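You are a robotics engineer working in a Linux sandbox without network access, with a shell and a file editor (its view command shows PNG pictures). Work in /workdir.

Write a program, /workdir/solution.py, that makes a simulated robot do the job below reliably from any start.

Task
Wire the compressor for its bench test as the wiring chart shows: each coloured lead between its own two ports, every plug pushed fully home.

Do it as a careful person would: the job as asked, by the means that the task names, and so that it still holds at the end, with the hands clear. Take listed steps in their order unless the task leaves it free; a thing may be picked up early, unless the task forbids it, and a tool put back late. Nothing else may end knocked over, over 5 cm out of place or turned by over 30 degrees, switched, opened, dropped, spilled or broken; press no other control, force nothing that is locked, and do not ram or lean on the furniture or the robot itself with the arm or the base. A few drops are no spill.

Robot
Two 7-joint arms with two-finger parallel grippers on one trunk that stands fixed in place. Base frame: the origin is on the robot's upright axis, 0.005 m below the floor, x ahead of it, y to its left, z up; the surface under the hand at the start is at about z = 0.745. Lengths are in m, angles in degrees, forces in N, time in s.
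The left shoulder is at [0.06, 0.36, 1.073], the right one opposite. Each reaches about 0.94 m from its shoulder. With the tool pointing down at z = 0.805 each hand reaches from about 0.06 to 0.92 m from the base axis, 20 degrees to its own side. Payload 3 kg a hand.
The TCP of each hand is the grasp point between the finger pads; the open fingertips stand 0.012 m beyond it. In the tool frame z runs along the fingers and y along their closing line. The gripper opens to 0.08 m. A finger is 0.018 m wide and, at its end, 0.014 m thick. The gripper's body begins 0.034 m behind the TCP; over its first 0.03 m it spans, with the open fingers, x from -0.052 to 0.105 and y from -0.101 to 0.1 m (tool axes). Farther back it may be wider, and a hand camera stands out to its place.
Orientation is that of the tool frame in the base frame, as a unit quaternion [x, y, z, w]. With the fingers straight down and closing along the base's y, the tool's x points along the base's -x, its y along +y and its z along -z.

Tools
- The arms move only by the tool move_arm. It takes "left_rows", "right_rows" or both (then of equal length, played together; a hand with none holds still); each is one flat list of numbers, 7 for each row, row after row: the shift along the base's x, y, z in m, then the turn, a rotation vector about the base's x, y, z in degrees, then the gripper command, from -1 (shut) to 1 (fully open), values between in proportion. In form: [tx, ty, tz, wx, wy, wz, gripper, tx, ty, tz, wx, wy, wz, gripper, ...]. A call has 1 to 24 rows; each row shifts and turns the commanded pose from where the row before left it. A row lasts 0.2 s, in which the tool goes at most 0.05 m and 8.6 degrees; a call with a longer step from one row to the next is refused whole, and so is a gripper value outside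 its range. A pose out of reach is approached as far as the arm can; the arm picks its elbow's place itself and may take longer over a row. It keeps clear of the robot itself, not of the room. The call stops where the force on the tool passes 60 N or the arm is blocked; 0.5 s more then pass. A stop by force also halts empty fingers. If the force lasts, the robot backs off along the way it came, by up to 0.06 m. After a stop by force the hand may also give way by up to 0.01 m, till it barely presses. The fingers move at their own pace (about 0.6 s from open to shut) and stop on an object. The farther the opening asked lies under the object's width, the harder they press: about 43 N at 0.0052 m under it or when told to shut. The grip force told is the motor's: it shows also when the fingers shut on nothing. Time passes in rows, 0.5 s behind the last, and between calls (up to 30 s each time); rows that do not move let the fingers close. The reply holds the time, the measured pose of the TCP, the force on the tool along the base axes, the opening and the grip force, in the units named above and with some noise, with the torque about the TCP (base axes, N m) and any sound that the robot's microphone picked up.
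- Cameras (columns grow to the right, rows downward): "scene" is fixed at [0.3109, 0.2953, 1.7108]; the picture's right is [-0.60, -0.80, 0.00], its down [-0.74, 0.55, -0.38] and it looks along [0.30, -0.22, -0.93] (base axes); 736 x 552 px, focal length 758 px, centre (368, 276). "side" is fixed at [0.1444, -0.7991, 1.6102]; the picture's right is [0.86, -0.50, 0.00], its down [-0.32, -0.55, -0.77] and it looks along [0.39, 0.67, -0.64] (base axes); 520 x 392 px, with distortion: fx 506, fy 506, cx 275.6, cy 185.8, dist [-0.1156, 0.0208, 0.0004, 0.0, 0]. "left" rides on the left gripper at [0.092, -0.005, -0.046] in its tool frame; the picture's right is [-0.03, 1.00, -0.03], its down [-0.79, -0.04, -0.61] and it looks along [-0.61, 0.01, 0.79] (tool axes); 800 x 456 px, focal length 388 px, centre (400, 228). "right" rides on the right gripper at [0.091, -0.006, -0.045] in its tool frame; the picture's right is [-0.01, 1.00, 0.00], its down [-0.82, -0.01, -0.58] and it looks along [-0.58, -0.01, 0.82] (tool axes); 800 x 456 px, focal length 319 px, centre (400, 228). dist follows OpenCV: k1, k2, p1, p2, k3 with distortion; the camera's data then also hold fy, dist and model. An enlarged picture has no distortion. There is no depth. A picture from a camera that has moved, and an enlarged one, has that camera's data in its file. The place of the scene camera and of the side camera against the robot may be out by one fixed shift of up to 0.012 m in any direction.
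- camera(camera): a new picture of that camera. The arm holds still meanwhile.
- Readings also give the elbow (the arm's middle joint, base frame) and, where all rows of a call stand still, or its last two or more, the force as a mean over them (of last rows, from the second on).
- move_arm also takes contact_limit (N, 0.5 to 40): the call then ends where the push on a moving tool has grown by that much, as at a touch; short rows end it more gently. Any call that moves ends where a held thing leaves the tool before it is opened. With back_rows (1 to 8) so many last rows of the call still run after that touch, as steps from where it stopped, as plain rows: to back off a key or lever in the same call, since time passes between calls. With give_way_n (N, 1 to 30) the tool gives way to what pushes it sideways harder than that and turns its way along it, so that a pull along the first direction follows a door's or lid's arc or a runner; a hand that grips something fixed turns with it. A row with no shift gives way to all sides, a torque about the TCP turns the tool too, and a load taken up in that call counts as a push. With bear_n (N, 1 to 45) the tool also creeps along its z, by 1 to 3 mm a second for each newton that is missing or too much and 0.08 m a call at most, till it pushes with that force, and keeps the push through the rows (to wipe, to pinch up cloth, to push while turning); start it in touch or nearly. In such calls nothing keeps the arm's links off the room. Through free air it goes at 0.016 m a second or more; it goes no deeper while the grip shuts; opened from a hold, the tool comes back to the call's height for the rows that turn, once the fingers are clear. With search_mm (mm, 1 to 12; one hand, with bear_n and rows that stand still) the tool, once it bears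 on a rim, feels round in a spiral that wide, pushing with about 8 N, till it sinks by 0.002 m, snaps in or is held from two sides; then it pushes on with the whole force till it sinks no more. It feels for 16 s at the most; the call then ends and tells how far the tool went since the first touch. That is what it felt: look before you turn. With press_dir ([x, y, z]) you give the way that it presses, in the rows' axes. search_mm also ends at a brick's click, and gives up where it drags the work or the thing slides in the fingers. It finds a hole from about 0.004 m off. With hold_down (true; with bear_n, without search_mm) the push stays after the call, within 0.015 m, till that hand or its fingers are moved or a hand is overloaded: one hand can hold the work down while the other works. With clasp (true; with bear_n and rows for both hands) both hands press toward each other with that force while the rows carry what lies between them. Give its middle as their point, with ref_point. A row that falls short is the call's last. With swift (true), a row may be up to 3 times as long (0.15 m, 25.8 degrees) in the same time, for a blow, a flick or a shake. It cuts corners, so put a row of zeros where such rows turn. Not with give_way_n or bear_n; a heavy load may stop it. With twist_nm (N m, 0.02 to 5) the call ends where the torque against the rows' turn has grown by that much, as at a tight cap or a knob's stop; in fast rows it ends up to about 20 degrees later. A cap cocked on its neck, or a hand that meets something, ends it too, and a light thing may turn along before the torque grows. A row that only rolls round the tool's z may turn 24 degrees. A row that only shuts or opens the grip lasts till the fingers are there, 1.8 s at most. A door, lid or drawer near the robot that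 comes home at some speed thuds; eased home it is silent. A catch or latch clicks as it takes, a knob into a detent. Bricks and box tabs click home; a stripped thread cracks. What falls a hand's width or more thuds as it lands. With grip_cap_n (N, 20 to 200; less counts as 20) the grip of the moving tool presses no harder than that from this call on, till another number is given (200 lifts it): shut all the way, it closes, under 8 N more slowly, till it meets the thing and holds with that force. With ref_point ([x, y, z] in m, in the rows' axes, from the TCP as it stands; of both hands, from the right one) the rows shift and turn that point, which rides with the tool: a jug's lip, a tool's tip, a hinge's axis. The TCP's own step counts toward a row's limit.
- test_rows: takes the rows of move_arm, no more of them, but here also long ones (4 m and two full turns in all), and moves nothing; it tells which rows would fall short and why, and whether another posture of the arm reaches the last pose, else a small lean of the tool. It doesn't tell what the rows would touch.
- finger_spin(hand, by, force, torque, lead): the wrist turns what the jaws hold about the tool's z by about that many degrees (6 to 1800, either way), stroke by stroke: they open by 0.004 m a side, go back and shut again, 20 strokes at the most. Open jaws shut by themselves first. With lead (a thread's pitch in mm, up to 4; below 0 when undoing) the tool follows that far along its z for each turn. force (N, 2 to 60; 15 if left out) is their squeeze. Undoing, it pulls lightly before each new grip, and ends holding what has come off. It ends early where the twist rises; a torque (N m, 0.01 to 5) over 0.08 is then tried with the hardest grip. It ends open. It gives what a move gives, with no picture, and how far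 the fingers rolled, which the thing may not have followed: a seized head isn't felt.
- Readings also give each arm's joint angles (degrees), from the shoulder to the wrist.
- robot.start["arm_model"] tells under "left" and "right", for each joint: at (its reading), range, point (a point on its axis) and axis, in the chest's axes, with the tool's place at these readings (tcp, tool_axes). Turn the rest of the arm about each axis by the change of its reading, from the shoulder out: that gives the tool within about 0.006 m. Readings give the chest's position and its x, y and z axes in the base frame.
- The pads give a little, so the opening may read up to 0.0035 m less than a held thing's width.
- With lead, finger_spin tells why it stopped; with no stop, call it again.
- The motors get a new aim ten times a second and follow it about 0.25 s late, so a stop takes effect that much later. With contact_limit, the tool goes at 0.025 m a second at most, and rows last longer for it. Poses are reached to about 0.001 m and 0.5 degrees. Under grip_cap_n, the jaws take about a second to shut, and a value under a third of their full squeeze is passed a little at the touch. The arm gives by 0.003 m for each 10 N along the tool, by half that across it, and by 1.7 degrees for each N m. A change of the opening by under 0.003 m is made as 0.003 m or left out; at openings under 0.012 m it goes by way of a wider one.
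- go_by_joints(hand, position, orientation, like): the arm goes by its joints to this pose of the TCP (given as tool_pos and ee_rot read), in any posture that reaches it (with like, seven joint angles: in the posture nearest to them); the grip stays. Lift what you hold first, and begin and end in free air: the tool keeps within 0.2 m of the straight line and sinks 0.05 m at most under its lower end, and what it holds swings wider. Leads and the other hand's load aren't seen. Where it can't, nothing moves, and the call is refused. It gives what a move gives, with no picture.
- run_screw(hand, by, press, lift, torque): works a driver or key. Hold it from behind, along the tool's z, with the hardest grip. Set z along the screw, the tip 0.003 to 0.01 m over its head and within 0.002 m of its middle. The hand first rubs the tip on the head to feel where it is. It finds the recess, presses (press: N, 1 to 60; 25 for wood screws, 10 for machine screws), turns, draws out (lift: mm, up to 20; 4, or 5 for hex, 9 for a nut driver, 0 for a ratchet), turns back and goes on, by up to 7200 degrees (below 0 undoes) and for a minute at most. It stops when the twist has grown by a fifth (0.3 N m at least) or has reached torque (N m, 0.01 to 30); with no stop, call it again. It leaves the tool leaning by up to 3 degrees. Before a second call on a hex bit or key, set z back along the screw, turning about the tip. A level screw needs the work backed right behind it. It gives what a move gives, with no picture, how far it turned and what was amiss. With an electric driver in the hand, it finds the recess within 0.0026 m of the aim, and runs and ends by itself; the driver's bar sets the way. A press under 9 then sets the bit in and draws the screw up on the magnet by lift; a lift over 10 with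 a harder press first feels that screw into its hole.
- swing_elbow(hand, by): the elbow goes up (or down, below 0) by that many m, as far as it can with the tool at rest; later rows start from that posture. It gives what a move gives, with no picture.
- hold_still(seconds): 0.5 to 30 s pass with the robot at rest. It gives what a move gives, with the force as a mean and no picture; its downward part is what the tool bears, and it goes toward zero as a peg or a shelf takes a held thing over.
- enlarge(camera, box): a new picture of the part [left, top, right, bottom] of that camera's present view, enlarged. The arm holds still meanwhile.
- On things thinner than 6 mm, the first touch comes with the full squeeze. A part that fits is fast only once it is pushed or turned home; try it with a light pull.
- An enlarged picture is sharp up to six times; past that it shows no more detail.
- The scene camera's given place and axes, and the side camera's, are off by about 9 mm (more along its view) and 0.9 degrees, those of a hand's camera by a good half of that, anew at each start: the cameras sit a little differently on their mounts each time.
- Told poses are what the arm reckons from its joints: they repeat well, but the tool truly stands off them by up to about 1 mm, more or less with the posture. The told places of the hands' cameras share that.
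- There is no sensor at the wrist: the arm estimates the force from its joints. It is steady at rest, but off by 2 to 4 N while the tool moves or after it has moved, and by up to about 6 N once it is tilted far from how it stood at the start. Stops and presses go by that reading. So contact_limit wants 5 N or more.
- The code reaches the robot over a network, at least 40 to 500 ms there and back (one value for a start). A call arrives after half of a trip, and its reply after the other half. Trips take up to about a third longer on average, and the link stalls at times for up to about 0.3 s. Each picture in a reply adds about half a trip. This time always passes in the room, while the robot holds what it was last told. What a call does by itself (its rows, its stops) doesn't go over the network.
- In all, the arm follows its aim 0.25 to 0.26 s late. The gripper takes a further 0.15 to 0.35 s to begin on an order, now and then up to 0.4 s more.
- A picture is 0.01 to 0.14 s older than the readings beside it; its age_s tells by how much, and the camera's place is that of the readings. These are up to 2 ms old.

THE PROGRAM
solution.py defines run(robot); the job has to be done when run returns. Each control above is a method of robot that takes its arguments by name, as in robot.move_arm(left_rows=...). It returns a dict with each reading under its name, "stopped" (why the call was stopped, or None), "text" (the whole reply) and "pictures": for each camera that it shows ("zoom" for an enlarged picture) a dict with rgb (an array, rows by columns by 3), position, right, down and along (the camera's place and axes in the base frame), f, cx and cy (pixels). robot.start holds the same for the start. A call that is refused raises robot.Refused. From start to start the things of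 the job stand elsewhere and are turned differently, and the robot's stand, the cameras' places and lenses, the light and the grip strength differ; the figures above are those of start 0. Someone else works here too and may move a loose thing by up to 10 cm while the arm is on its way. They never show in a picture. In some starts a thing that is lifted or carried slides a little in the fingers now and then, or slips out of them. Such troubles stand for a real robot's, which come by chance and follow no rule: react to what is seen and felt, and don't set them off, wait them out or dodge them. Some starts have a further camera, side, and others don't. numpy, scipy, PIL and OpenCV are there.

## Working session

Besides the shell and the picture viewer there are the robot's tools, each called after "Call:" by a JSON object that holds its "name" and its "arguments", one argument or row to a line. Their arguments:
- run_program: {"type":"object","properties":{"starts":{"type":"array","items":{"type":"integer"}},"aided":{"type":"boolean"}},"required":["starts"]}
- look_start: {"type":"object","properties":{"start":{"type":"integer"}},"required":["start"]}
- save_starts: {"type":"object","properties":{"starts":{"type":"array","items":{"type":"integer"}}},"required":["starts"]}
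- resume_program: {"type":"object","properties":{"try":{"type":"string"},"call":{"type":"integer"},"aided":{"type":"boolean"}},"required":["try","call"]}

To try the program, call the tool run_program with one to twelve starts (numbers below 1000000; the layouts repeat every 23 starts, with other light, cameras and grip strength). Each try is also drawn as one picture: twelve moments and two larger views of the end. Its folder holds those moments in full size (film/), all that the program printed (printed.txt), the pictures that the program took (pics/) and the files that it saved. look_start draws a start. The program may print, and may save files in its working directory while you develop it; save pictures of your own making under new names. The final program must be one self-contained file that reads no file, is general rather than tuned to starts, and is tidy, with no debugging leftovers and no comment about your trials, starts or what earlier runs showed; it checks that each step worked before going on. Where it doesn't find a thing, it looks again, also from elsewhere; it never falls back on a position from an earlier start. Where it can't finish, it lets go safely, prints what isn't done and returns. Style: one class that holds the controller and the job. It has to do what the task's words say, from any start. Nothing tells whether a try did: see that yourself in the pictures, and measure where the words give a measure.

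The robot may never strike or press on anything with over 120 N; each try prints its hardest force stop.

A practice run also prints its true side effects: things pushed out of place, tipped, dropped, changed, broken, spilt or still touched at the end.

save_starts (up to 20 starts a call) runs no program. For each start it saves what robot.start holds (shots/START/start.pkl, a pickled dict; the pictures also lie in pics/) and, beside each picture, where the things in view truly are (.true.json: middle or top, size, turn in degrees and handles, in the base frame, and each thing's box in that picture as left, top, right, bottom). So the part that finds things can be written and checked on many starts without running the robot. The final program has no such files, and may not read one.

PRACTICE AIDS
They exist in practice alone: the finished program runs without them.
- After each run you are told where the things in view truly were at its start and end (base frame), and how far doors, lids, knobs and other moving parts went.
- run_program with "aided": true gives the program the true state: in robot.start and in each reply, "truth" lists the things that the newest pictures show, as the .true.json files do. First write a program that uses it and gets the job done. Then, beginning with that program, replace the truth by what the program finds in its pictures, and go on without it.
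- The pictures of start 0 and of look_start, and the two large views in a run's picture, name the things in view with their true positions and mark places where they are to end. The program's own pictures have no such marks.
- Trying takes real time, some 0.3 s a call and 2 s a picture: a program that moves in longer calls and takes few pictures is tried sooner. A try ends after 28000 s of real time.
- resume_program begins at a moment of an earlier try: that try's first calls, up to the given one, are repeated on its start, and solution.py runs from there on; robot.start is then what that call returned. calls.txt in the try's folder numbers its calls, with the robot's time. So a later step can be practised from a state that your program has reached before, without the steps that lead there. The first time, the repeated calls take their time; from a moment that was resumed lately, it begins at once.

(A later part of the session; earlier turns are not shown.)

```bash
cd /workdir && sed -n 1,430p final.py
```

```text
"""Wires the compressor for its bench test as the wiring chart shows.

The hands' cameras find the ports, read the chart and are calibrated against the ports. Then the table is mapped anew
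before every step. First the leads are laid out side by side, so that no wired cord will lie over a loose plug. Then
each plug is picked up and pushed into its port till it snaps in, and its seat is looked at from close by.

Lengths are in metres, angles in degrees and forces in newtons, unless a comment says otherwise.
"""
import contextlib
import itertools
from types import SimpleNamespace as Record

import cv2
import numpy as np
from scipy import ndimage, sparse
from scipy.optimize import least_squares, linear_sum_assignment
from scipy.sparse.csgraph import dijkstra
from scipy.spatial.transform import Rotation

HANDS = {"left": 1, "right": -1}  # the side along y on which each arm stands
UP = np.array([0.0, 0.0, 1.0])

# The bench and the leads
BOXES = (3, 2, 3, 4)  # ports in each box, from the left
RING_RADIUS = 0.011  # of the dark ring round a port
TABLE_GUESS = 0.74  # rough height of the table, till it has been measured
PORT_HEIGHT = 0.029  # rough height of the ports above it
PLUG_RADIUS = 0.0065
PIN_LENGTH = 0.016
GRIP_BACK = 0.019  # from the front of a plug's barrel to where it is gripped
ON_THE_FACE = 0.0105  # a plug that stops farther than this from home may have missed its hole
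HOME_GAP = 0.003  # the most by which a plug that is home seems to stand out
LANE_PITCH = 0.046  # between the leads that are laid out
MOST_STEPS = 140
MOST_UNTWISTS = 8

# Pictures and maps: red, green and blue of the chart's dots against its paper, and tints against the bare table
INKS = {"brown": (0.5, 0.3, 0.2), "black": (0.18, 0.18, 0.18), "blue": (0.2, 0.38, 0.72),
        "red": (0.8, 0.22, 0.2), "yellow": (0.92, 0.78, 0.25), "green": (0.22, 0.55, 0.3)}
TINTS = {"brown": (0.22, -0.02, -0.2), "black": (-0.17, 0.32, -0.4), "blue": (-0.6, 0.85, -0.15),
         "red": (0.75, 0.2, -0.33), "yellow": (0, -0.8, 0.12), "green": (-0.7, -0.2, -0.08),
         "metal": (-0.17, 0.32, 0.05), "copper": (0.55, -0.4, -0.1), "table": (0, 0, 0), "shadow": (0, 0, -0.25)}
LABEL = {name: i for i, name in enumerate([*TINTS, "unseen"])}  # the leads' colours come first
CELL = 0.001
MAP_HEIGHT = 0.005  # above the table
GLARE_WEIGHT = 0.7  # how much a pale streak on a barrel counts as its colour
MOUNT_DOUBT = np.array([0.005, 0.005, 0.005, 0.01, 0.01, 0.01, 0.005])  # a camera's shift, turn in radians and focus

# The hands and arms
FULL_OPENING = 0.08
PORT_OPENING = 0.018  # frees a plug without touching its neighbours
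HOVER = 0.075  # height for a close look before a grasp
CARRY_HEIGHT = 0.08
TRAVEL_HEIGHT = 0.14
WRIST_REACH = (0.235, 0.70)  # from the shoulder
ELBOW_ROOM = 0.15  # from the wall
# Postures to try, the most usual first: how far the upper arm is turned inward and tipped forward
SHOULDER_ANGLES = ((12, 15), (0, 15), (25, 15), (25, 30), (45, 30), (60, 30), (80, 30), (-30, 15))
# Ways to hold a plug for its port: the hand's turn against the pin, its lean and a cost
PLUG_STYLES = ((0, 20, 0), (180, -8, 0.05), (-180, -8, 0.05), (0, 30, 0.1))

# Where to look for the ports, in the base frame: x of both hands, y of the left and y of the right one
PORT_SEARCH = ((0.60, 0.24, -0.10), (0.63, 0.28, -0.06), (0.56, 0.18, -0.16), (0.52, 0.26, -0.14))
# Places and poses of the left hand in the bench frame; the right hand takes their mirror images
PARKING = (-0.19, 0.04, 0.42, 0, 12, 0)
SURVEY_PLACES = ((-0.19, -0.04, 0.42), (-0.16, -0.11, 0.38), (-0.21, 0.03, 0.46))
SURVEY_STRIPS = ((27, -0.22, 0.03), (12, -0.48, -0.2))  # the hand's lean, and from and to which x it then looks
CALIBRATION_POSES = ((-0.13, -0.08, 0.16, 180, -8, 0), (-0.06, -0.14, 0.12, 180, -8, 0), (-0.06, 0.0, 0.12, 180, -8, 0),
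                     (-0.13, -0.22, 0.18, 180, -8, 0), (-0.07, -0.14, 0.12, 135, 0, -10),
                     (-0.15, -0.10, 0.12, 90, 5, -30), (-0.10, -0.19, 0.10, 90, 20, -10),
                     (-0.11, -0.18, 0.11, 50, 22, -22))


def norm(vectors):
    return np.linalg.norm(vectors, axis=-1)


def level(heading):
    """Horizontal unit vector of a heading in degrees."""
    return np.array([np.cos(np.radians(heading)), np.sin(np.radians(heading)), 0.0])


def spread(place, heading, along, across):
    """Points on the table, given along and across a heading from a place."""
    turned = (along + 1j * across) * np.exp(1j * np.radians(heading))
    return place + np.stack([turned.real, turned.imag], axis=-1)


def heading_of(vector):
    return np.degrees(np.arctan2(vector[1], vector[0]))


def nearest_turn(angle, near=0.0):
    """The same direction as angle, counted within half a turn of near."""
    return near + (angle - near + 180) % 360 - 180


def tool_axes(angles):
    """Tool axes for (heading of the camera's side, lean of the fingers toward it, roll about the heading)."""
    heading, lean, roll = angles
    return Rotation.from_euler("ZXY", [heading, 180 + roll, lean], degrees=True).as_matrix()


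def varied(record, **changes):
    return Record(**{**vars(record), **changes})


def raised(pose, height):
    """The same pose at another height."""
    return np.array([*pose[:2], height, *pose[3:]])


def project(view, points):
    """Pixel indices (column, row) of points in a view."""
    local = (points - view.position) @ view.axes
    return view.centre + view.f * local[..., :2] / np.maximum(local[..., 2:], 1e-3)


def rays(view, pixels):
    """Directions of the sight lines through pixels."""
    flat = (np.asarray(pixels) - view.centre) / view.f
    return np.concatenate([flat, np.ones_like(flat[..., :1])], axis=-1) @ view.axes.T


def sample(image, pixels):
    """The image's values at a grid of pixels, NaN outside it."""
    pixels = pixels.astype(np.float32)
    return cv2.remap(image, pixels[..., 0], pixels[..., 1], cv2.INTER_LINEAR, borderValue=(np.nan,) * 4)


def ring_scores(view, middle, across, half_size, cell, sizes):
    """How much each point of an upright patch looks like a port; returns the points and their scores."""
    a, b = np.meshgrid(*(np.arange(-round(h / cell), round(h / cell) + 1) * cell for h in half_size))
    points = middle + a[..., None] * across + b[..., None] * UP
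    patch = sample(view.grey, project(view, points))
    best = np.zeros_like(patch)
    for size in sizes:
        reach = round(1.25 * size * RING_RADIUS / cell)
        radius = np.hypot(*np.mgrid[-reach:reach + 1, -reach:reach + 1]) * cell / (size * RING_RADIUS)
        model = np.interp(radius, [0.12, 0.38, 0.55, 0.71, 0.92, 1.08], [0, 1, 1, 0, 0, 1]).astype(np.float32)
        scores = np.pad(cv2.matchTemplate(np.nan_to_num(patch), model, cv2.TM_CCOEFF_NORMED), reach)
        scores[ndimage.maximum_filter(np.isnan(patch), 2 * reach + 1)] = 0
        best = np.maximum(best, scores)
    return points, best


def port_row(view):
    """The row of ports that a view shows, from left to right, taken to be at their usual height."""
    height = TABLE_GUESS + PORT_HEIGHT
    sights = []
    for distance in 0.12 * 1.08 ** np.arange(20):
        middle = np.array([view.position[0] + distance, view.position[1], height])
        points, scores = ring_scores(view, middle, level(90), (0.32, 0.1), 0.001, [1.0])
        peaks = (scores > 0.6) & (scores == ndimage.maximum_filter(scores, 15))
        sights += zip(scores[peaks], points[peaks] - view.position)
    spots, scores = np.empty((0, 3)), np.empty(0)
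    for score, direction in sorted(sights, key=lambda sight: -sight[0]):
        spot = view.position + direction * (height - view.position[2]) / direction[2]
        if score > 0.8 * scores.max(initial=0) and np.all(norm(spots - spot) > 0.015):
            spots, scores = np.vstack([spots, spot]), np.append(scores, score)
    lines = [np.abs((spots - spot) @ level(yaw)) < 0.008 for spot in spots for yaw in range(-20, 21)]
    row = spots[max(lines, key=lambda near: np.sum(scores[near] ** 4), default=[])]
    return row[np.argsort(-row[:, 1])]


def in_box_pattern(places):
    """Whether sorted places along a line fall into the boxes' groups."""
    if len(places) != sum(BOXES):
        return False
    gaps = np.diff(places) / np.median(np.diff(places))
    return gaps.min() > 0.6 and np.array_equal(np.flatnonzero(gaps > 1.2) + 1, np.cumsum(BOXES)[:-1])


def locate_port(view, port, across, slack):
    """The pixel of a port's middle, looked for near where it is expected; None if it doesn't show."""
    cell = 0.0004
    half = 1.4 * RING_RADIUS + slack
    points, scores = ring_scores(view, port, across, (half, half), cell, 1.07 ** np.arange(-4, 3))
    row, column = np.unravel_index(np.argmax(scores), scores.shape)
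    around = scores[row - 1:row + 2, column - 1:column + 2]
    if scores[row, column] < 0.72 or around.min() < 0.5:
        return None
    a, b = ((s[0] - s[2]) / (2 * (s[0] - 2 * s[1] + s[2])) for s in (around[1], around[:, 1]))
    return project(view, points[row, column] + cell * (a * across + b * UP))


def remount(view, mount):
    """The view with its camera shifted, turned and refocused by the seven numbers of mount."""
    return varied(view, position=view.position + view.axes @ mount[:3], f=view.f * (1 + mount[6]),
                  axes=view.axes @ Rotation.from_rotvec(mount[3:6]).as_matrix())


def adjust(views, ports):
    """Fits the cameras' mounts and the ports to each hand's views; returns both and how often each port was seen."""
    mounts = np.zeros((2, 7))
    same_box = np.diff(np.repeat(np.arange(len(BOXES)), BOXES)) == 0
    nearer_side = np.repeat([0, 0, 1, 1], BOXES)
    # While the guess is rough, each camera uses few views and only its own side, lest it take a port for the next one.
    for slack, count in ((0.014, 2), (0.014, 4), (0.016, 5), (0.014, 7), (0.008, None), (0.004, None)):
        across = (ports[0] - ports[-1]) / norm(ports[0] - ports[-1])
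        sightings = []
        for side, view in ((side, view) for side, hand in enumerate(HANDS) for view in views[hand][:count]):
            pixels = {i: locate_port(remount(view, mounts[side]), ports[i], across, slack)
                      for i in np.flatnonzero((nearer_side == side) | (slack < 0.01))}
            seen = [i for i, pixel in pixels.items() if pixel is not None]
            sightings.append((view, side, seen, np.reshape([pixels[i] for i in seen], (-1, 2))))

        def misses(mounts, ports):
            return np.concatenate([project(remount(view, mounts[side]), ports[seen]) - pixels
                                   for view, side, seen, pixels in sightings])

        def residuals(guess, before=ports):
            mounts, ports = guess[:14].reshape(2, 7), guess[14:].reshape(-1, 3)
            steps = np.diff(ports, axis=0)
            return np.concatenate([misses(mounts, ports) / 0.4, mounts / MOUNT_DOUBT, (ports - before) / 0.03,
                                   steps[same_box, 2] / 0.0002,
                                   np.diff(steps, axis=0)[same_box[1:] & same_box[:-1]] / 0.0002], axis=None)

        fit = least_squares(residuals, np.append(mounts, ports), loss="soft_l1", x_scale=0.005, max_nfev=40).x
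        mounts, ports = fit[:14].reshape(2, 7), fit[14:].reshape(-1, 3)
    seen = np.concatenate([sighting[2] for sighting in sightings]).astype(int)
    return dict(zip(HANDS, mounts)), ports, np.bincount(seen[norm(misses(mounts, ports)) < 2], minlength=len(ports))


def chart_colours(view):
    """The colour of the chart's dot for each port, from left to right; None if the row of dots doesn't show."""
    smooth = cv2.GaussianBlur(view.rgb, (0, 0), 0.8) + 1
    shade = smooth / cv2.morphologyEx(smooth, cv2.MORPH_CLOSE, np.ones((25, 25)))
    ink = 1 - shade.min(axis=2)
    for radius in 3.0 * 1.15 ** np.arange(9):
        reach = round(1.6 * radius)
        model = np.clip(radius + 0.5 - np.hypot(*np.mgrid[-reach:reach + 1, -reach:reach + 1]), 0, 1)
        scores = np.pad(cv2.matchTemplate(ink, model.astype(np.float32), cv2.TM_CCOEFF_NORMED), reach)
        dots = np.argwhere((scores > 0.68) & (ink > 0.3) & (scores == ndimage.maximum_filter(scores, reach + 1)))
        dots = dots[np.argsort(-rays(view, dots[:, ::-1])[:, 1])]
        for first, last in itertools.combinations(dots, 2):
            length = norm(last - first)
            along = (dots - first) @ (last - first) / length
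            off = norm(dots - first - np.outer(np.clip(along / length, 0, 1), last - first))
            if in_box_pattern(along[off < radius / 2]):
                seen = tint(np.log(shade[tuple(dots[off < radius / 2].T)]))
                twice = np.repeat(tint(np.log(list(INKS.values()))), 2, axis=0)
                choice = linear_sum_assignment(norm(seen[:, None] - twice) ** 2)[1]
                return [list(INKS)[i // 2] for i in choice]
    return None


def tint(logs):
    """Red over green, blue over green and half the green, from the logarithms of red, green and blue."""
    return logs @ np.array([[1, 0, 0], [-1, -1, 0.5], [0, 1, 0]], np.float32)


def disc(diameter):
    return cv2.getStructuringElement(cv2.MORPH_ELLIPSE, (diameter, diameter))


def thick(mask, diameter):
    """The parts of a mask that a disc of so many cells fits into."""
    return cv2.morphologyEx(mask.astype(np.uint8), cv2.MORPH_OPEN, disc(diameter)) > 0


def grown(mask, diameter):
    return cv2.dilate(mask.astype(np.uint8), disc(diameter)) > 0


def without_specks(mask, least):
    """The pieces of a mask that have at least so many cells."""
    _, pieces, sizes, _ = cv2.connectedComponentsWithStats(thick(mask, 2).astype(np.uint8))
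    return (pieces > 0) & (sizes[pieces, cv2.CC_STAT_AREA] >= least)


def cast(view, points):
    """Where raised points appear on a view's map."""
    sight = points - view.position
    return view.position[:2] + sight[..., :2] * (view.position[2] - MAP_HEIGHT) / np.maximum(-sight[..., 2:], 0.005)


def lookup(top, layer, places, order=0):
    """The values of a layer of a map at places on the table."""
    return ndimage.map_coordinates(layer, np.moveaxis((places - top.places[0, 0]) / CELL, -1, 0), order=order,
                                   mode="nearest")


def table_map(view, low, high, ports):
    """The table between two corners as seen from above: each cell's place, tint against the bare table and label."""
    places = np.moveaxis(np.mgrid[low[0]:high[0]:CELL, low[1]:high[1]:CELL], 0, -1)
    x, y = places[..., 0], places[..., 1]
    pixels = project(view, np.dstack([places, np.full_like(x, MAP_HEIGHT)]))
    blur = max(0.6, 0.4 * CELL * view.f / view.position[2])
    tints = tint(np.log(sample(cv2.GaussianBlur(view.rgb, (0, 0), blur), pixels) + 6))
    beyond_ports = np.maximum(y, ports[-1, 1] - y)
    hidden = (np.isnan(tints[..., 0]) | (x > -0.001) & (beyond_ports < 0.04)).astype(np.uint8)
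    for finger in view.fingers:
        cells = (cast(view, finger) - low) / CELL
        cv2.fillConvexPoly(hidden, cv2.convexHull(cells[:, ::-1].astype(np.int32)), 1)
    seen = hidden == 0
    tints[~seen] = 0
    middle = seen & (beyond_ports < 0.15)
    ground = np.median(tints[middle], axis=0) if middle.any() else 0
    for tolerance in (0.13, 0.08):
        bare = (~grown(~seen | (norm((tints - ground)[..., :2]) > tolerance), 3)).astype(np.float32)[..., None]
        sums = cv2.GaussianBlur(np.dstack([tints * bare, bare]), (0, 0), 12)
        ground = (sums[..., :3] + 1e-3 * ground) / (sums[..., 3:] + 1e-3)
    tints = (tints - ground) * seen[..., None]
    known = np.array(list(TINTS.values()), np.float32)
    labels = np.argmax(tints @ known.T - norm(known) ** 2 / 2, axis=2).astype(np.uint8)
    # The blurred rim of a vivid cord passes through the tint of a dull one.
    for colour, rim in (("red", "brown"), ("blue", "black"), ("blue", "metal"), ("green", "black")):
        vivid, dull = labels == LABEL[colour], labels == LABEL[rim]
        labels[dull & ~grown(dull & ~grown(vivid, 7), 7)] = LABEL["shadow"]
        labels[dull & grown(vivid, 3)] = LABEL[colour]
    # A narrow gap within one colour is glare.
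    for colour in INKS:
        labels[~thick(labels != LABEL[colour], 7) & (labels >= len(INKS))] = LABEL[colour]
    labels[~seen] = LABEL["unseen"]
    return Record(places=places, tints=tints, labels=labels, view=view)


def merge_maps(tops):
    """One map from several of the same area, each cell from the camera most nearly above it."""
    best = np.argmin([norm(top.places - top.view.position[:2]) + 9 * grown(top.labels == LABEL["unseen"], 5)
                      + 9 * (top.labels == LABEL["unseen"]) + 0.002 * i for i, top in enumerate(tops)], axis=0)
    return Record(places=tops[0].places, labels=np.choose(best, [top.labels for top in tops]),
                  tints=np.choose(best[..., None], [top.tints for top in tops]))


def free_area(top, ports):
    """The low and high corner of the free table in front of the ports: up to its edge and to what stands beside it."""
    x, y = top.places[:, 0, 0], top.places[0, :, 1]
    strange = norm(top.tints) > 0.13
    bulky = thick(strange, 35) | grown(thick(top.labels == LABEL["copper"], 5), 25)
    edges = strange & ~grown(thick(top.labels < len(INKS), 3), 9)
    sides = bulky[x > -0.36].any(axis=0) | (edges.sum(axis=0) > 100)
    right = max(y[sides & (y < ports[-1, 1] - 0.06)], default=y[0])
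    left = min(y[sides & (y > 0.06)], default=y[-1])
    front = max(x[(strange[:, (y > right) & (y < left)].mean(axis=1) > 0.6) & (x < -0.36)], default=x[0])
    return np.array([front, right]), np.array([x[-1], left])


def crop(top, low, high):
    """Forgets what a map shows outside two corners."""
    top.labels[np.any((top.places < low + 0.004) | (top.places > high - 0.004), axis=2)] = LABEL["unseen"]


def dyed(top, colour):
    """The map with all leads in one colour, for where the light is too poor to tell them apart."""
    leads = (top.labels < len(INKS)) | (top.labels == LABEL["copper"])
    return varied(top, labels=np.where(leads, LABEL[colour], top.labels))


def find_plugs(top, colour):
    """The plugs of a colour on a map, the clearest first: the place to grip each, its pin's heading and a score."""
    own, metal = ((top.labels == LABEL[name]).astype(np.float32) for name in (colour, "metal"))
    own = np.maximum(own, GLARE_WEIGHT * cv2.morphologyEx(own, cv2.MORPH_CLOSE, disc(11)))
    bulk, own, metal = (cv2.GaussianBlur(layer, (0, 0), blur) for layer, blur in ((own, 4), (own, 1), (metal, 1)))
    # The outline of a plug in millimetres from the front of its barrel.
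    along, across = (grid.ravel() for grid in np.mgrid[-45:14:2, -9:9.1:1.5])
    radius = np.interp(along, [-45, -39, -30, -28, 0, 0.1], [2, 2.5, 5, 6.6, 6.6, -1])
    shape = np.clip(radius - np.abs(across), -0.6, 1)
    pin = (along > 0) & (np.abs(across) < 2)
    along, across = along * 0.001 + GRIP_BACK, across * 0.001
    coarse_to_fine = ((np.linspace(-0.01, 0.01, 9), np.arange(0, 360, 10)),
                      (np.linspace(-0.003, 0.003, 7), np.arange(-9, 10, 3)),
                      (np.linspace(-0.001, 0.001, 7), np.arange(-3, 4)))
    plugs = []
    for place in top.places[(bulk > 0.55) & (bulk == cv2.dilate(bulk, np.ones((15, 15))))]:
        heading = 0
        for shifts, turns in coarse_to_fine:
            tries = np.array(list(itertools.product(place[0] + shifts, place[1] + shifts, heading + turns)))
            points = spread(tries[:, None, :2], tries[:, 2:], along, across)
            scores = lookup(top, own, points, 1) @ shape + lookup(top, metal, points[:, pin], 1).sum(axis=1)
            place, heading = tries[scores.argmax(), :2], tries[scores.argmax(), 2]
        plugs.append(Record(place=place, heading=heading, score=scores.max() / shape[shape > 0].sum()))
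    plugs.sort(key=lambda plug: -plug.score)
    return [plug for i, plug in enumerate(plugs)
            if plug.score > 0.5 and all(norm(plug.place - other.place) > 0.012 for other in plugs[:i])]


def trace_cord(top, colour, start, end):
    """The cord's way between two places, in steps of 2 mm; other cords may hide parts of it."""
    own = cv2.GaussianBlur((top.labels == LABEL[colour]).astype(np.float32), (0, 0), 1.2)
    cover = (top.labels < len(INKS)) | (top.labels == LABEL["unseen"])
    toll = (1 / (0.01 + own ** 2 + 0.07 * cover))[::2, ::2]
    places = top.places[::2, ::2].reshape(-1, 2)
    nodes = np.arange(toll.size).reshape(toll.shape)
    a = np.tile(nodes[:-1, 1:-1].ravel(), 4)
    b = np.concatenate([nodes[:-1, 2:], nodes[1:, :-2], nodes[1:, 1:-1], nodes[1:, 2:]], axis=None)
    graph = sparse.csr_matrix(((toll.flat[a] + toll.flat[b]) * norm(places[a] - places[b]), (a, b)), (toll.size,) * 2)
    first, last = (np.argmin(norm(places - place)) for place in (start, end))
    following = dijkstra(graph, directed=False, indices=last, return_predecessors=True)[1]
    way = [first]
    while way[-1] != last:
        way.append(following[way[-1]])
    way = ndimage.gaussian_filter1d(places[way], 2.5, axis=0, mode="nearest")
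    run = np.append(0, np.cumsum(norm(np.diff(way, axis=0))))
    return np.column_stack([np.interp(np.arange(0, run[-1] + 0.002, 0.002), run, part) for part in way.T])


def crossings(top, way, other):
    """Where a cord crosses another one, in order: the step on its way, that on the other's, and whether it is on top.

    Two in a row with the same cord on top hold nothing together and are left out.
    """
    nearest = norm(way[:, None] - other).argmin(axis=1)
    gap, along = way - other[nearest], (other[nearest] - other[nearest - 1]) / 0.002
    aside = along[:, 0] * gap[:, 1] - along[:, 1] * gap[:, 0]
    apart = np.flatnonzero((np.abs(aside) > 0.0015) & (nearest > 0) & (nearest < len(other) - 1))
    own, foreign = (np.column_stack([lookup(top, top.tints[..., i], cord, 1) for i in range(3)])
                    for cord in (way, other))
    found = []
    for before, after in zip(apart, apart[1:]):
        if aside[before] * aside[after] < 0 and norm(gap[before]) < 0.005:
            i = before + np.abs(aside[before:after + 1]).argmin()
            seen = np.average((own + foreign[nearest])[before:after + 1] / 2, axis=0,
                              weights=np.exp(-(aside[before:after + 1] / 0.001) ** 2))
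            on_top = norm(seen - np.median(own, axis=0)) < norm(seen - np.median(foreign, axis=0))
            if found and found[-1].on_top == on_top:
                found.pop()
            else:
                found.append(Record(own=i, other=nearest[i], on_top=on_top))
    return found


def cord_end(top, colour, start):
    """The visible place of a cord that lies farthest from start; None if the cord doesn't show."""
    places = top.places[without_specks(top.labels == LABEL[colour], 60)]
    return places[norm(places - start).argmax()] if len(places) else None


def plugs_near(top, grasp):
```

```bash
cd /workdir && sed -n 430,860p final.py
```

```text
def plugs_near(top, grasp):
    """The place and heading of each plug on a close-up; a slanting view makes a barrel seem to end farther ahead."""
    found = []
    for plug in find_plugs(top, grasp.colour):
        slant = (plug.place - top.view.position[:2]) @ level(plug.heading)[:2] / top.view.position[2]
        ahead = max(0.008 * slant, -0.004 * slant) - 0.00125
        found.append((spread(plug.place, plug.heading, -ahead, 0), plug.heading))
    return found


def cord_near(top, grasp):
    """The place and heading of the cord right at a grasp, in a list that is empty if the cord doesn't show there."""
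    cells = top.places[(top.labels == LABEL[grasp.colour]) & (norm(top.places - grasp.place) < 0.014)]
    if len(cells) < 25:
        return []
    direction = np.linalg.eigh(np.cov(cells.T))[1][:, 1]
    return [(cells.mean(axis=0), heading_of(sign * direction)) for sign in (1, -1)]


def room_around(top, colours):
    """Each cell's distance from the nearest lead of these colours."""
    leads = without_specks(np.isin(top.labels, [LABEL[colour] for colour in colours]), 20)
    return np.minimum(cv2.distanceTransform((~leads).astype(np.uint8), cv2.DIST_L2, 5), 1000) * CELL


def clutter(top, grasp):
    """The square millimetres of other cords beside, over and ahead of a grasp, and of other plugs under its fingers."""
    reach = grasp.opening / 2 + 0.016
    along, across = np.mgrid[-0.025:0.04:CELL, -reach - 0.01:reach + 0.01:CELL]
    labels = lookup(top, top.labels, spread(grasp.place, grasp.heading, along, across))
    foreign = thick((labels < len(INKS)) & ((labels != LABEL[grasp.colour]) | (np.abs(across) > 0.009)), 2)
    fingers = (np.abs(along) < 0.013) & (np.abs(across) < reach)
    middle = np.abs(across) < 0.005
    return (np.sum(foreign & fingers & ~middle), np.sum(foreign & fingers & middle),
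            np.sum(foreign & (along > 0.013) & middle), np.sum(thick(foreign, 10) & fingers))


def finger_outlines(opening, margin=0.0):
    """The corners of each finger in the tool's frame."""
    profile = [(-margin, 0.0125 + margin), (0.014 + margin, 0.0125 + margin), (0.026 + margin, -0.022),
               (0.027 + margin, -0.034), (-margin, -0.034)]
    return np.array([[(x * (0.01 + margin), side * (opening / 2 + y), z) for x in (-1, 1) for y, z in profile]
                     for side in (-1, 1)])


def hand_outline(opening):
    """Points on the fingers, under the gripper's body and under the camera, in the tool's frame."""
    body = np.mgrid[-0.025:0.026:0.01, -0.102:0.103:0.006, -0.034:0:1]
    bracket = np.mgrid[-0.055:0.121:0.007, -0.025:0.026:0.01, -0.034:0:1]
    return np.vstack([*finger_outlines(opening), body.reshape(3, -1).T, bracket.reshape(3, -1).T])


def placed(points, pose):
    """Points of the tool's frame when the tool has this pose."""
    return pose[:3] + points @ tool_axes(pose[3:]).T


def arm_state(model, joints):
    """The tool's place and axes, their Jacobian and the elbow's place for joint angles, counted from the chest."""
    turn, shift, points, axes = np.eye(3), np.zeros(3), [], []
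    for point, axis, angle in zip(model["point"], model["axis"], joints - model["at"]):
        points.append(turn @ point + shift)
        axes.append(turn @ axis)
        step = cv2.Rodrigues(axes[-1] * np.radians(angle))[0]
        turn, shift = step @ turn, step @ (shift - points[-1]) + points[-1]
    tool = turn @ model["tcp"] + shift
    return Record(joints=joints, tool=tool, axes=turn @ np.transpose(model["tool_axes"]), elbow=points[3],
                  jacobian=np.hstack([np.cross(axes, tool - points), axes]).T)


def arm_toward(model, arm, tool, axes, steps):
    """The arm's state once it has taken the tool to a place and axes, moving its joints as little as it can."""
    for left in (*range(steps, 0, -1), 1):
        miss = np.append(tool - arm.tool, Rotation.from_matrix(axes @ arm.axes.T).as_rotvec())
        arm = arm_state(model, arm.joints + np.degrees(np.linalg.pinv(arm.jacobian) @ miss / left))
    return arm


def grasp_pose(grasp):
    """The pose in which the fingers shut: their tips as low as the grasp wants, but clear of the table."""
    axes = tool_axes((grasp.heading + grasp.turn, grasp.lean, grasp.roll))
    depths = -finger_outlines(grasp.opening) @ axes[2]
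    height = max(depths.max() + 0.0005, grasp.tip_height - 0.0125 * axes[2, 2])
    sideways = (height - PLUG_RADIUS) * np.tan(np.radians(grasp.roll))
    place = spread(grasp.place, grasp.heading + grasp.turn, 0, -sideways)
    return np.array([*place, height, grasp.heading + grasp.turn, grasp.lean, grasp.roll])


def new_grasp(**values):
    """A way to take hold at a place: the hand is turned against the lead's heading by turn, leans and rolls."""
    return varied(Record(colour=None, heading=0, turn=0, lean=0, roll=0, on_plug=True, opening=0.026, tip_height=0),
                  **values)


class Hindered(Exception):
    """A step did not work out."""


class Wiring:
    """The controller and the job.

    A pose is x, y, z and the three angles of tool_axes. Until the ports are found, poses and views are in the base
    frame; from then on in the bench frame: x into the boxes' faces, y to the left from the first port, z up from
    the table.
    """

    def __init__(self, robot):
        self.robot = robot
        self.reading = robot.start
        self.origin, self.yaw = np.zeros(3), 0.0
        self.heading = {hand: 180.0 * side for hand, side in HANDS.items()}  # counted through whole turns
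        self.opening = dict.fromkeys(HANDS, FULL_OPENING)
        self.mounts = dict.fromkeys(HANDS, np.zeros(7))  # how each camera is off its given place
        self.drifts = dict.fromkeys(HANDS, np.array([0, -0.001]))  # along y and z, from a seen port to the felt one
        self.zoom_boxes = {}
        self.ports = self.colours = self.area = None
        self.grasp = None  # of the step that is under way
        self.failures = []  # the grasps of the steps that have failed
        self.shifts = dict.fromkeys(INKS, 0)  # how often each lead has been moved on the table
        self.untwists = 0
        self.lanes = {}
        self.rests = [[] for _ in range(sum(BOXES))]  # where each port's plug has been put down
        self.gaps = {}  # by how much the plugs that have been seen in their ports stand out
        self.doubtful = set()  # ports that are to be looked at
        self.latched = set()  # ports whose plug has been heard to snap in
        self.tugged = set()  # ports whose plug may have been pulled loose since
        self.snapped = self.inspected = False

    # Controller

    def frame(self):
        return Rotation.from_euler("z", self.yaw, degrees=True).as_matrix()

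    def pose(self, hand):
        """The measured pose, its heading counted on from the last one asked for."""
        flipped = Rotation.from_quat(self.reading[hand + "_ee_rot"]) * Rotation.from_euler("x", np.pi)
        heading, roll, lean = flipped.as_euler("ZXY", degrees=True)
        place = (self.reading[hand + "_tool_pos"] - self.origin) @ self.frame()
        return np.array([*place, nearest_turn(heading - self.yaw, self.heading[hand]), -lean, roll])

    def rows(self, hand, poses):
        """The rows that lead through these poses."""
        frame, grip = self.frame(), 2 * self.opening[hand] / FULL_OPENING - 1
        return [[*frame @ (b[:3] - a[:3]),
                 *frame @ Rotation.from_matrix(tool_axes(b[3:]) @ tool_axes(a[3:]).T).as_rotvec(degrees=True), grip]
                for a, b in zip(poses, poses[1:])]

    def move(self, goals, step=0.045, rest=0, **limits):
        """Moves hands straight to their goals and rests for some rows; returns whether a given limit ended it."""
        starts = {hand: self.pose(hand) for hand in goals}
        ways = np.array([goals[hand] - starts[hand] for hand in goals])
        count = int(max(norm(ways[:, :3]).max() / step, norm(ways[:, 3:]).max() / 7)) + 1
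        poses = {hand: np.array([*np.linspace(starts[hand], goal, count + 1), *[goal] * rest])
                 for hand, goal in goals.items()}
        for first in range(0, count + rest, 24):
            part = {hand: poses[hand][first:first + 25] for hand in goals}
            rows = {hand + "_rows": np.ravel(self.rows(hand, part[hand])).tolist() for hand in goals}
            self.reading = self.robot.move_arm(**rows, **limits)
            self.heading.update({hand: part[hand][-1, 3] for hand in goals})
            self.listen()
            if self.reading["stopped"]:
                if limits:
                    return True
                raise Hindered(self.reading["stopped"])
        return False

    def listen(self):
        """Notes a plug snapping in or popping out; a pop away from the ports may have been any plug."""
        heard = str(self.reading.get("heard"))
        self.snapped = (self.snapped or "snap" in heard) and "pop" not in heard
        if "pop" in heard and not self.doubtful:
            self.tugged, self.inspected = set(self.gaps), False

    def check_pose(self, hand, goal):
        miss = self.pose(hand) - goal
        if norm(miss[:3]) > 0.004 or norm(miss[3:]) > 4:
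            raise Hindered(f"the {hand} hand fell short")

    def nudge(self, hand, shift):
        """Shifts a hand a little; returns whether a force stopped it."""
        return self.move({hand: self.pose(hand) + [*shift, 0, 0, 0]}, rest=1, contact_limit=40)

    def overhead(self, hand, pose):
        """The nearest pose that is well clear of the table, the boxes, the wall and the arm's own shoulder."""
        low = (self.shoulder(hand)[0] + 0.38, self.ports[-1, 1], TRAVEL_HEIGHT)
        return np.array([*np.clip(pose[:3], low, (-0.06, 0.05, 1)), *pose[3:]])

    def in_base(self, pose):
        """A pose as the tool's place and axes in the base frame."""
        return self.origin + self.frame() @ pose[:3], self.frame() @ tool_axes(pose[3:])

    def posture(self, hand, way):
        """Joint angles from which the arm follows a way with its elbow off the wall and its joints off their ends."""
        model, chest, side = self.robot.start["arm_model"][hand], self.robot.start["chest position"], HANDS[hand]
        poses = np.vstack([way[0], *(np.linspace(a, b, 7)[1:] for a, b in zip(way, way[1:]))])
        aims = [(tool - chest, axes) for tool, axes in map(self.in_base, poses)]
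        bearing = heading_of(way[0][:2] - self.shoulder(hand)[:2])
        wall = self.area[1][1] if self.area else self.shoulder("left")[1] + ELBOW_ROOM
        last_joint = side * (way[0][3] - bearing) - 180
        best = np.inf, None
        for inward, forward in SHOULDER_ANGLES:
            rough = inward - side * (bearing + self.yaw), forward, -inward, 125, 0, 45, last_joint
            arms = [arm_toward(model, arm_state(model, np.array(rough)), *aims[0], 12)]
            for aim in aims[1:]:
                arms.append(arm_toward(model, arms[-1], *aim, 1))
            elbow = max((arm.elbow + chest - self.origin) @ self.frame()[:, 1] for arm in arms)
            play = min(((arm.joints[:, None] - model["range"]) * (1, -1)).min() for arm in arms)
            cost = max(0, elbow + ELBOW_ROOM - wall) + 0.005 * max(0, 4 - play)
            if cost < best[0]:
                best = cost, arms[0].joints
            if cost == 0:
                break
        return best[1]

    def travel(self, hand, goal, onward=()):
        """Takes an empty hand to a pose above the table, in a posture that suits the poses that are to follow."""
        start, last = self.pose(hand), self.overhead(hand, goal)
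        if onward or norm(goal[:3] - start[:3]) > 0.2 or norm(goal[3:] - start[3:]) > 60:
            self.glide(hand, self.overhead(hand, start))
            way, (tool, axes) = [last, goal, *onward], self.in_base(last)
            like = self.posture(hand, [*way, self.overhead(hand, way[-1])])
            with contextlib.suppress(self.robot.Refused):
                self.reading = self.robot.go_by_joints(hand=hand, position=tool.tolist(), like=like.tolist(),
                                                       orientation=Rotation.from_matrix(axes).as_quat().tolist())
                self.heading[hand] = (heading_of(last[:2] - self.shoulder(hand)[:2])
                                      + HANDS[hand] * (self.reading[hand + "_joint angles"][6] + 180))
                self.listen()
            self.glide(hand, last)
        self.glide(hand, goal)

    def glide(self, hand, goal):
        """Moves a hand straight to a pose, unless it is there already."""
        miss = self.pose(hand) - goal
        if norm(miss[:3]) > 0.008 or norm(miss[3:]) > 2:
            self.move({hand: goal}, rest=1)

    def summon(self, hand, goal, onward=()):
        """Parks the other hand and takes this one to a pose."""
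        other, = set(HANDS) - {hand}
        self.travel(other, self.mirrored(other, PARKING))
        self.travel(hand, goal, onward)

    def grip(self, hand, opening):
        """Drives the fingers to an opening; returns the width at which they stand."""
        self.opening[hand] = opening
        self.move({hand: self.pose(hand)}, rest=1)
        return self.reading[hand + "_gripper_width"]

    def force(self, hand):
        return self.reading[hand + "_ft_force"] @ self.frame()

    def shoulder(self, hand):
        point = np.add(self.robot.start["chest position"], self.robot.start["arm_model"][hand]["point"][0])
        return (point - self.origin) @ self.frame()

    def stretch(self, hand, pose):
        """How far from the shoulder the wrist has to be for a pose."""
        pointing = tool_axes(pose[3:])[:, 2]
        span = pose[:3] - 0.207 * pointing - self.shoulder(hand)
        return np.hypot(span @ pointing, norm(np.cross(span, pointing)) - 0.088)

    def headings(self, hand, place, margin):
        """The least and the greatest heading that the wrist's last joint allows above a place."""
        middle = heading_of(place[:2] - self.shoulder(hand)[:2]) + 135 * HANDS[hand]
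        return middle - 164 + margin, middle + 164 - margin

    def reaches(self, hand, pose):
        least, greatest = self.headings(hand, pose, 10)
        return (least < pose[3] < greatest and WRIST_REACH[0] < self.stretch(hand, pose) < WRIST_REACH[1]
                and self.mirrored(hand, pose)[1] > -0.45)

    def look(self, hand, box=None):
        """A view from a hand's camera, enlarged if a box is given."""
        if box is None:
            picture = self.robot.camera(camera=hand)["pictures"][hand]
        else:
            picture = self.robot.enlarge(camera=hand, box=box)["pictures"]["zoom"]
        rgb = np.asarray(picture["rgb"], np.float32)
        view = Record(hand=hand, rgb=rgb, grey=cv2.cvtColor(rgb, cv2.COLOR_RGB2GRAY), f=picture["f"],
                      centre=np.array([picture["cx"], picture["cy"]]) - 0.5,
                      position=(picture["position"] - self.origin) @ self.frame(),
                      axes=self.frame().T @ np.column_stack([picture["right"], picture["down"], picture["along"]]),
                      fingers=placed(finger_outlines(self.reading[hand + "_gripper_width"], 0.003), self.pose(hand)))
        return remount(view, self.mounts[hand])

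    def mirrored(self, hand, pose):
        """A pose of the left hand as it is, or its mirror image about the middle of the ports for the right hand."""
        x, y, z, heading, lean, roll = pose
        return np.array(pose if hand == "left" else (x, self.ports[-1, 1] - y, z, -heading, lean, -roll), float)

    # Getting to know the bench

    def find_ports(self):
        """Finds the row of ports roughly and makes the bench frame from it."""
        for x, left_y, right_y in PORT_SEARCH:
            self.move({"left": np.array([x, left_y, TABLE_GUESS + 0.21, 180, -5, 0]),
                       "right": np.array([x, right_y, TABLE_GUESS + 0.21, -180, -5, 0])}, rest=2)
            left, right = (port_row(self.look(hand)) for hand in HANDS)
            ports = np.vstack([left[:sum(BOXES[:2])], right[-sum(BOXES[2:]):]])
            if in_box_pattern(-ports[:, 1]):
                return self.settle_frame(ports)
        raise Hindered("the ports were not found")

    def settle_frame(self, ports):
        """Moves the frame to the ports, which are given in the present frame."""
        ports = self.origin + ports @ self.frame().T
        self.yaw = heading_of(ports[0] - ports[-1]) - 90
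        self.origin = np.array([*ports[0, :2], ports[:, 2].mean() - PORT_HEIGHT])
        self.ports = (ports - self.origin) @ self.frame()

    def calibrate(self):
        """Looks at the ports from many sides, to learn their exact places and how the cameras sit on the hands."""
        for shift in (0, -0.04, 0.03):
            views = {hand: [] for hand in HANDS}
            for hand in HANDS:
                for pose in CALIBRATION_POSES:
                    self.summon(hand, self.mirrored(hand, np.add(pose, [0, shift, 0, 0, 0, 0])))
                    views[hand].append(self.look(hand))
            mounts, ports, sightings = adjust(views, self.ports)
            if sightings.min() >= 3 and np.ptp(ports[:, 2]) < 0.003:
                self.mounts = mounts
                return self.settle_frame(ports)
        raise Hindered("the ports could not be measured")

    def read_chart(self):
        """The colour that each port is to get."""
        for shift, hand in itertools.product((0, -0.08, 0.08), HANDS):
            self.summon(hand, self.mirrored(hand, (-0.12, -0.13 + shift, 0.36, 180, -25, 0)))
            colours = chart_colours(self.look(hand))
            if colours:
                return colours
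        raise Hindered("the wiring chart could not be read")

    def feel_table(self):
        """Touches the bare table with each hand and moves the frame's origin to its height."""
        top = self.survey(SURVEY_PLACES[0])
        room = room_around(top, INKS)
        heights = []
        for hand in HANDS:
            pose = self.mirrored(hand, (-0.3, -0.1, 0.03, 90, 20, 0))
            cost = norm(top.places - pose[:2]) + 20 * np.maximum(0.05 - room, 0) + ~self.open_ground(top.places)
            pose[:2] = top.places.reshape(-1, 2)[cost.argmin()]
            self.opening[hand] = 0.02
            self.summon(hand, raised(pose, TRAVEL_HEIGHT))
            self.move({hand: pose})
            if not self.move({hand: raised(pose, 0)}, step=0.002, contact_limit=7):
                raise Hindered("the table is not where the ports suggest")
            heights.append(placed(finger_outlines(self.opening[hand]), self.pose(hand))[..., 2].min())
            self.move({hand: raised(pose, TRAVEL_HEIGHT)})
        self.origin = self.origin + np.mean(heights) * UP
        self.ports = self.ports - np.mean(heights) * UP

    def survey(self, place):
        """A map of the table in front of the ports, from above with both hands' cameras."""
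        self.opening = dict.fromkeys(HANDS, FULL_OPENING)
        low, high = np.array([-0.48, self.ports[-1, 1] - 0.2]), np.array([0.05, 0.26])
        lower = min(HANDS, key=lambda hand: self.pose(hand)[2])
        self.travel(lower, self.mirrored(lower, (*place, 0, SURVEY_STRIPS[0][0], 0)))
        tops = []
        for lean, *strip in SURVEY_STRIPS:
            self.move({hand: self.mirrored(hand, (*place, 0, lean, 0)) for hand in HANDS}, rest=2)
            for hand in HANDS:
                if (hand, place, lean) not in self.zoom_boxes:
                    whole = self.look(hand)
                    corners = [self.mirrored(hand, (x, y, 0, 0, 0, 0))[:3] for x in strip for y in (-0.31, high[1])]
                    pixels = np.clip(project(whole, np.array(corners)), 0, whole.grey.shape[::-1]).astype(int)
                    self.zoom_boxes[hand, place, lean] = pixels.min(axis=0).tolist() + pixels.max(axis=0).tolist()
                tops.append(table_map(self.look(hand, self.zoom_boxes[hand, place, lean]), low, high, self.ports))
        top = merge_maps(tops)
        self.area = free_area(top, self.ports)
        crop(top, *self.area)
        return top

    # Deciding what to do next

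    def seated_ends(self, colour):
        return sum(self.colours[port] == colour for port in self.gaps)

    def find_lead(self, top, colour):
        """A lead's loose ends, each with its port and the way of the cord from it; empty if the lead doesn't show."""
        ends = [Record(colour=colour, port=port, side=side, seated=port in self.gaps, heading=None,
                       place=self.ports[port, :2] - (GRIP_BACK, 0))
                for side, port in zip((1, -1), np.flatnonzero(np.equal(self.colours, colour)))]
        seated, loose = ([end for end in ends if end.seated == state] for state in (True, False))
        plugs = [plug for plug in find_plugs(top, colour)
                 if all(norm(plug.place - end.place) > 0.025 for end in seated)][:len(loose)]
        while len(plugs) < len(loose):
            hidden = cord_end(top, colour, (plugs + seated + ends)[0].place)
            if hidden is None:
                return []
            plugs.append(Record(place=hidden, heading=None))
        for end, plug in zip(loose, sorted(plugs, key=lambda plug: -plug.place[1])):
            end.place = plug.place
            end.heading = None if plug.heading is None else nearest_turn(plug.heading, 90 * end.side)
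        way = trace_cord(top, colour, ends[0].place, ends[1].place)
        from_wired = room_around(top, [other for other in INKS if other != colour and self.seated_ends(other)])
        # Away from their ports the wired cords lie flat and need less room.
        from_wired += 0.025 * (top.places[..., 0] < -0.12)
        for end, other in zip(ends, ends[::-1]):
            end.other, end.way, end.length, end.from_wired = other, way[::end.side], 0.002 * len(way), from_wired
        return loose

    def ground(self):
        """The low and the high corner of the area in which a hand can work with any heading."""
        low, high = self.area
        return low + (0.04, 0.135), np.array([-0.125, high[1] - 0.135])

    def open_ground(self, places):
        low, high = self.ground()
        return np.all((places > low) & (places < high), axis=-1)

    def fits(self, grasp):
        """Whether the arm reaches a grasp, and the hand stays clear of the bench and the plugs in the ports."""
        pose = grasp_pose(grasp)
        if not self.reaches(grasp.hand, pose):
            return False
        x, y, z = placed(hand_outline(grasp.opening), pose).T
        beyond_ports = np.maximum(y, self.ports[-1, 1] - y)
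        above_ports = z - self.ports[:, 2].max()
        beside_plugs = np.abs(y[:, None] - self.ports[list(self.gaps), 1]).min(axis=1, initial=1)
        return not np.any((y < self.area[0][1] + 0.005) | (y > self.area[1][1] - 0.012)
                          | (x > 0.085) & (beyond_ports < 0.09)
                          | (x > -0.003) & (beyond_ports < 0.035) & (above_ports < 0.025)
                          | (x > -0.05) & (beside_plugs < 0.012) & (above_ports < 0.012))

    def port_pose(self, port, grasp):
        """The pose in which a plug that was picked up from the table by this grasp is home in a port."""
        above = grasp_pose(grasp)[2] - PLUG_RADIUS
        return np.array([*self.ports[port] + (-GRIP_BACK, 0, above), grasp.turn, grasp.lean, 0])

    def port_grasps(self, port, **values):
```

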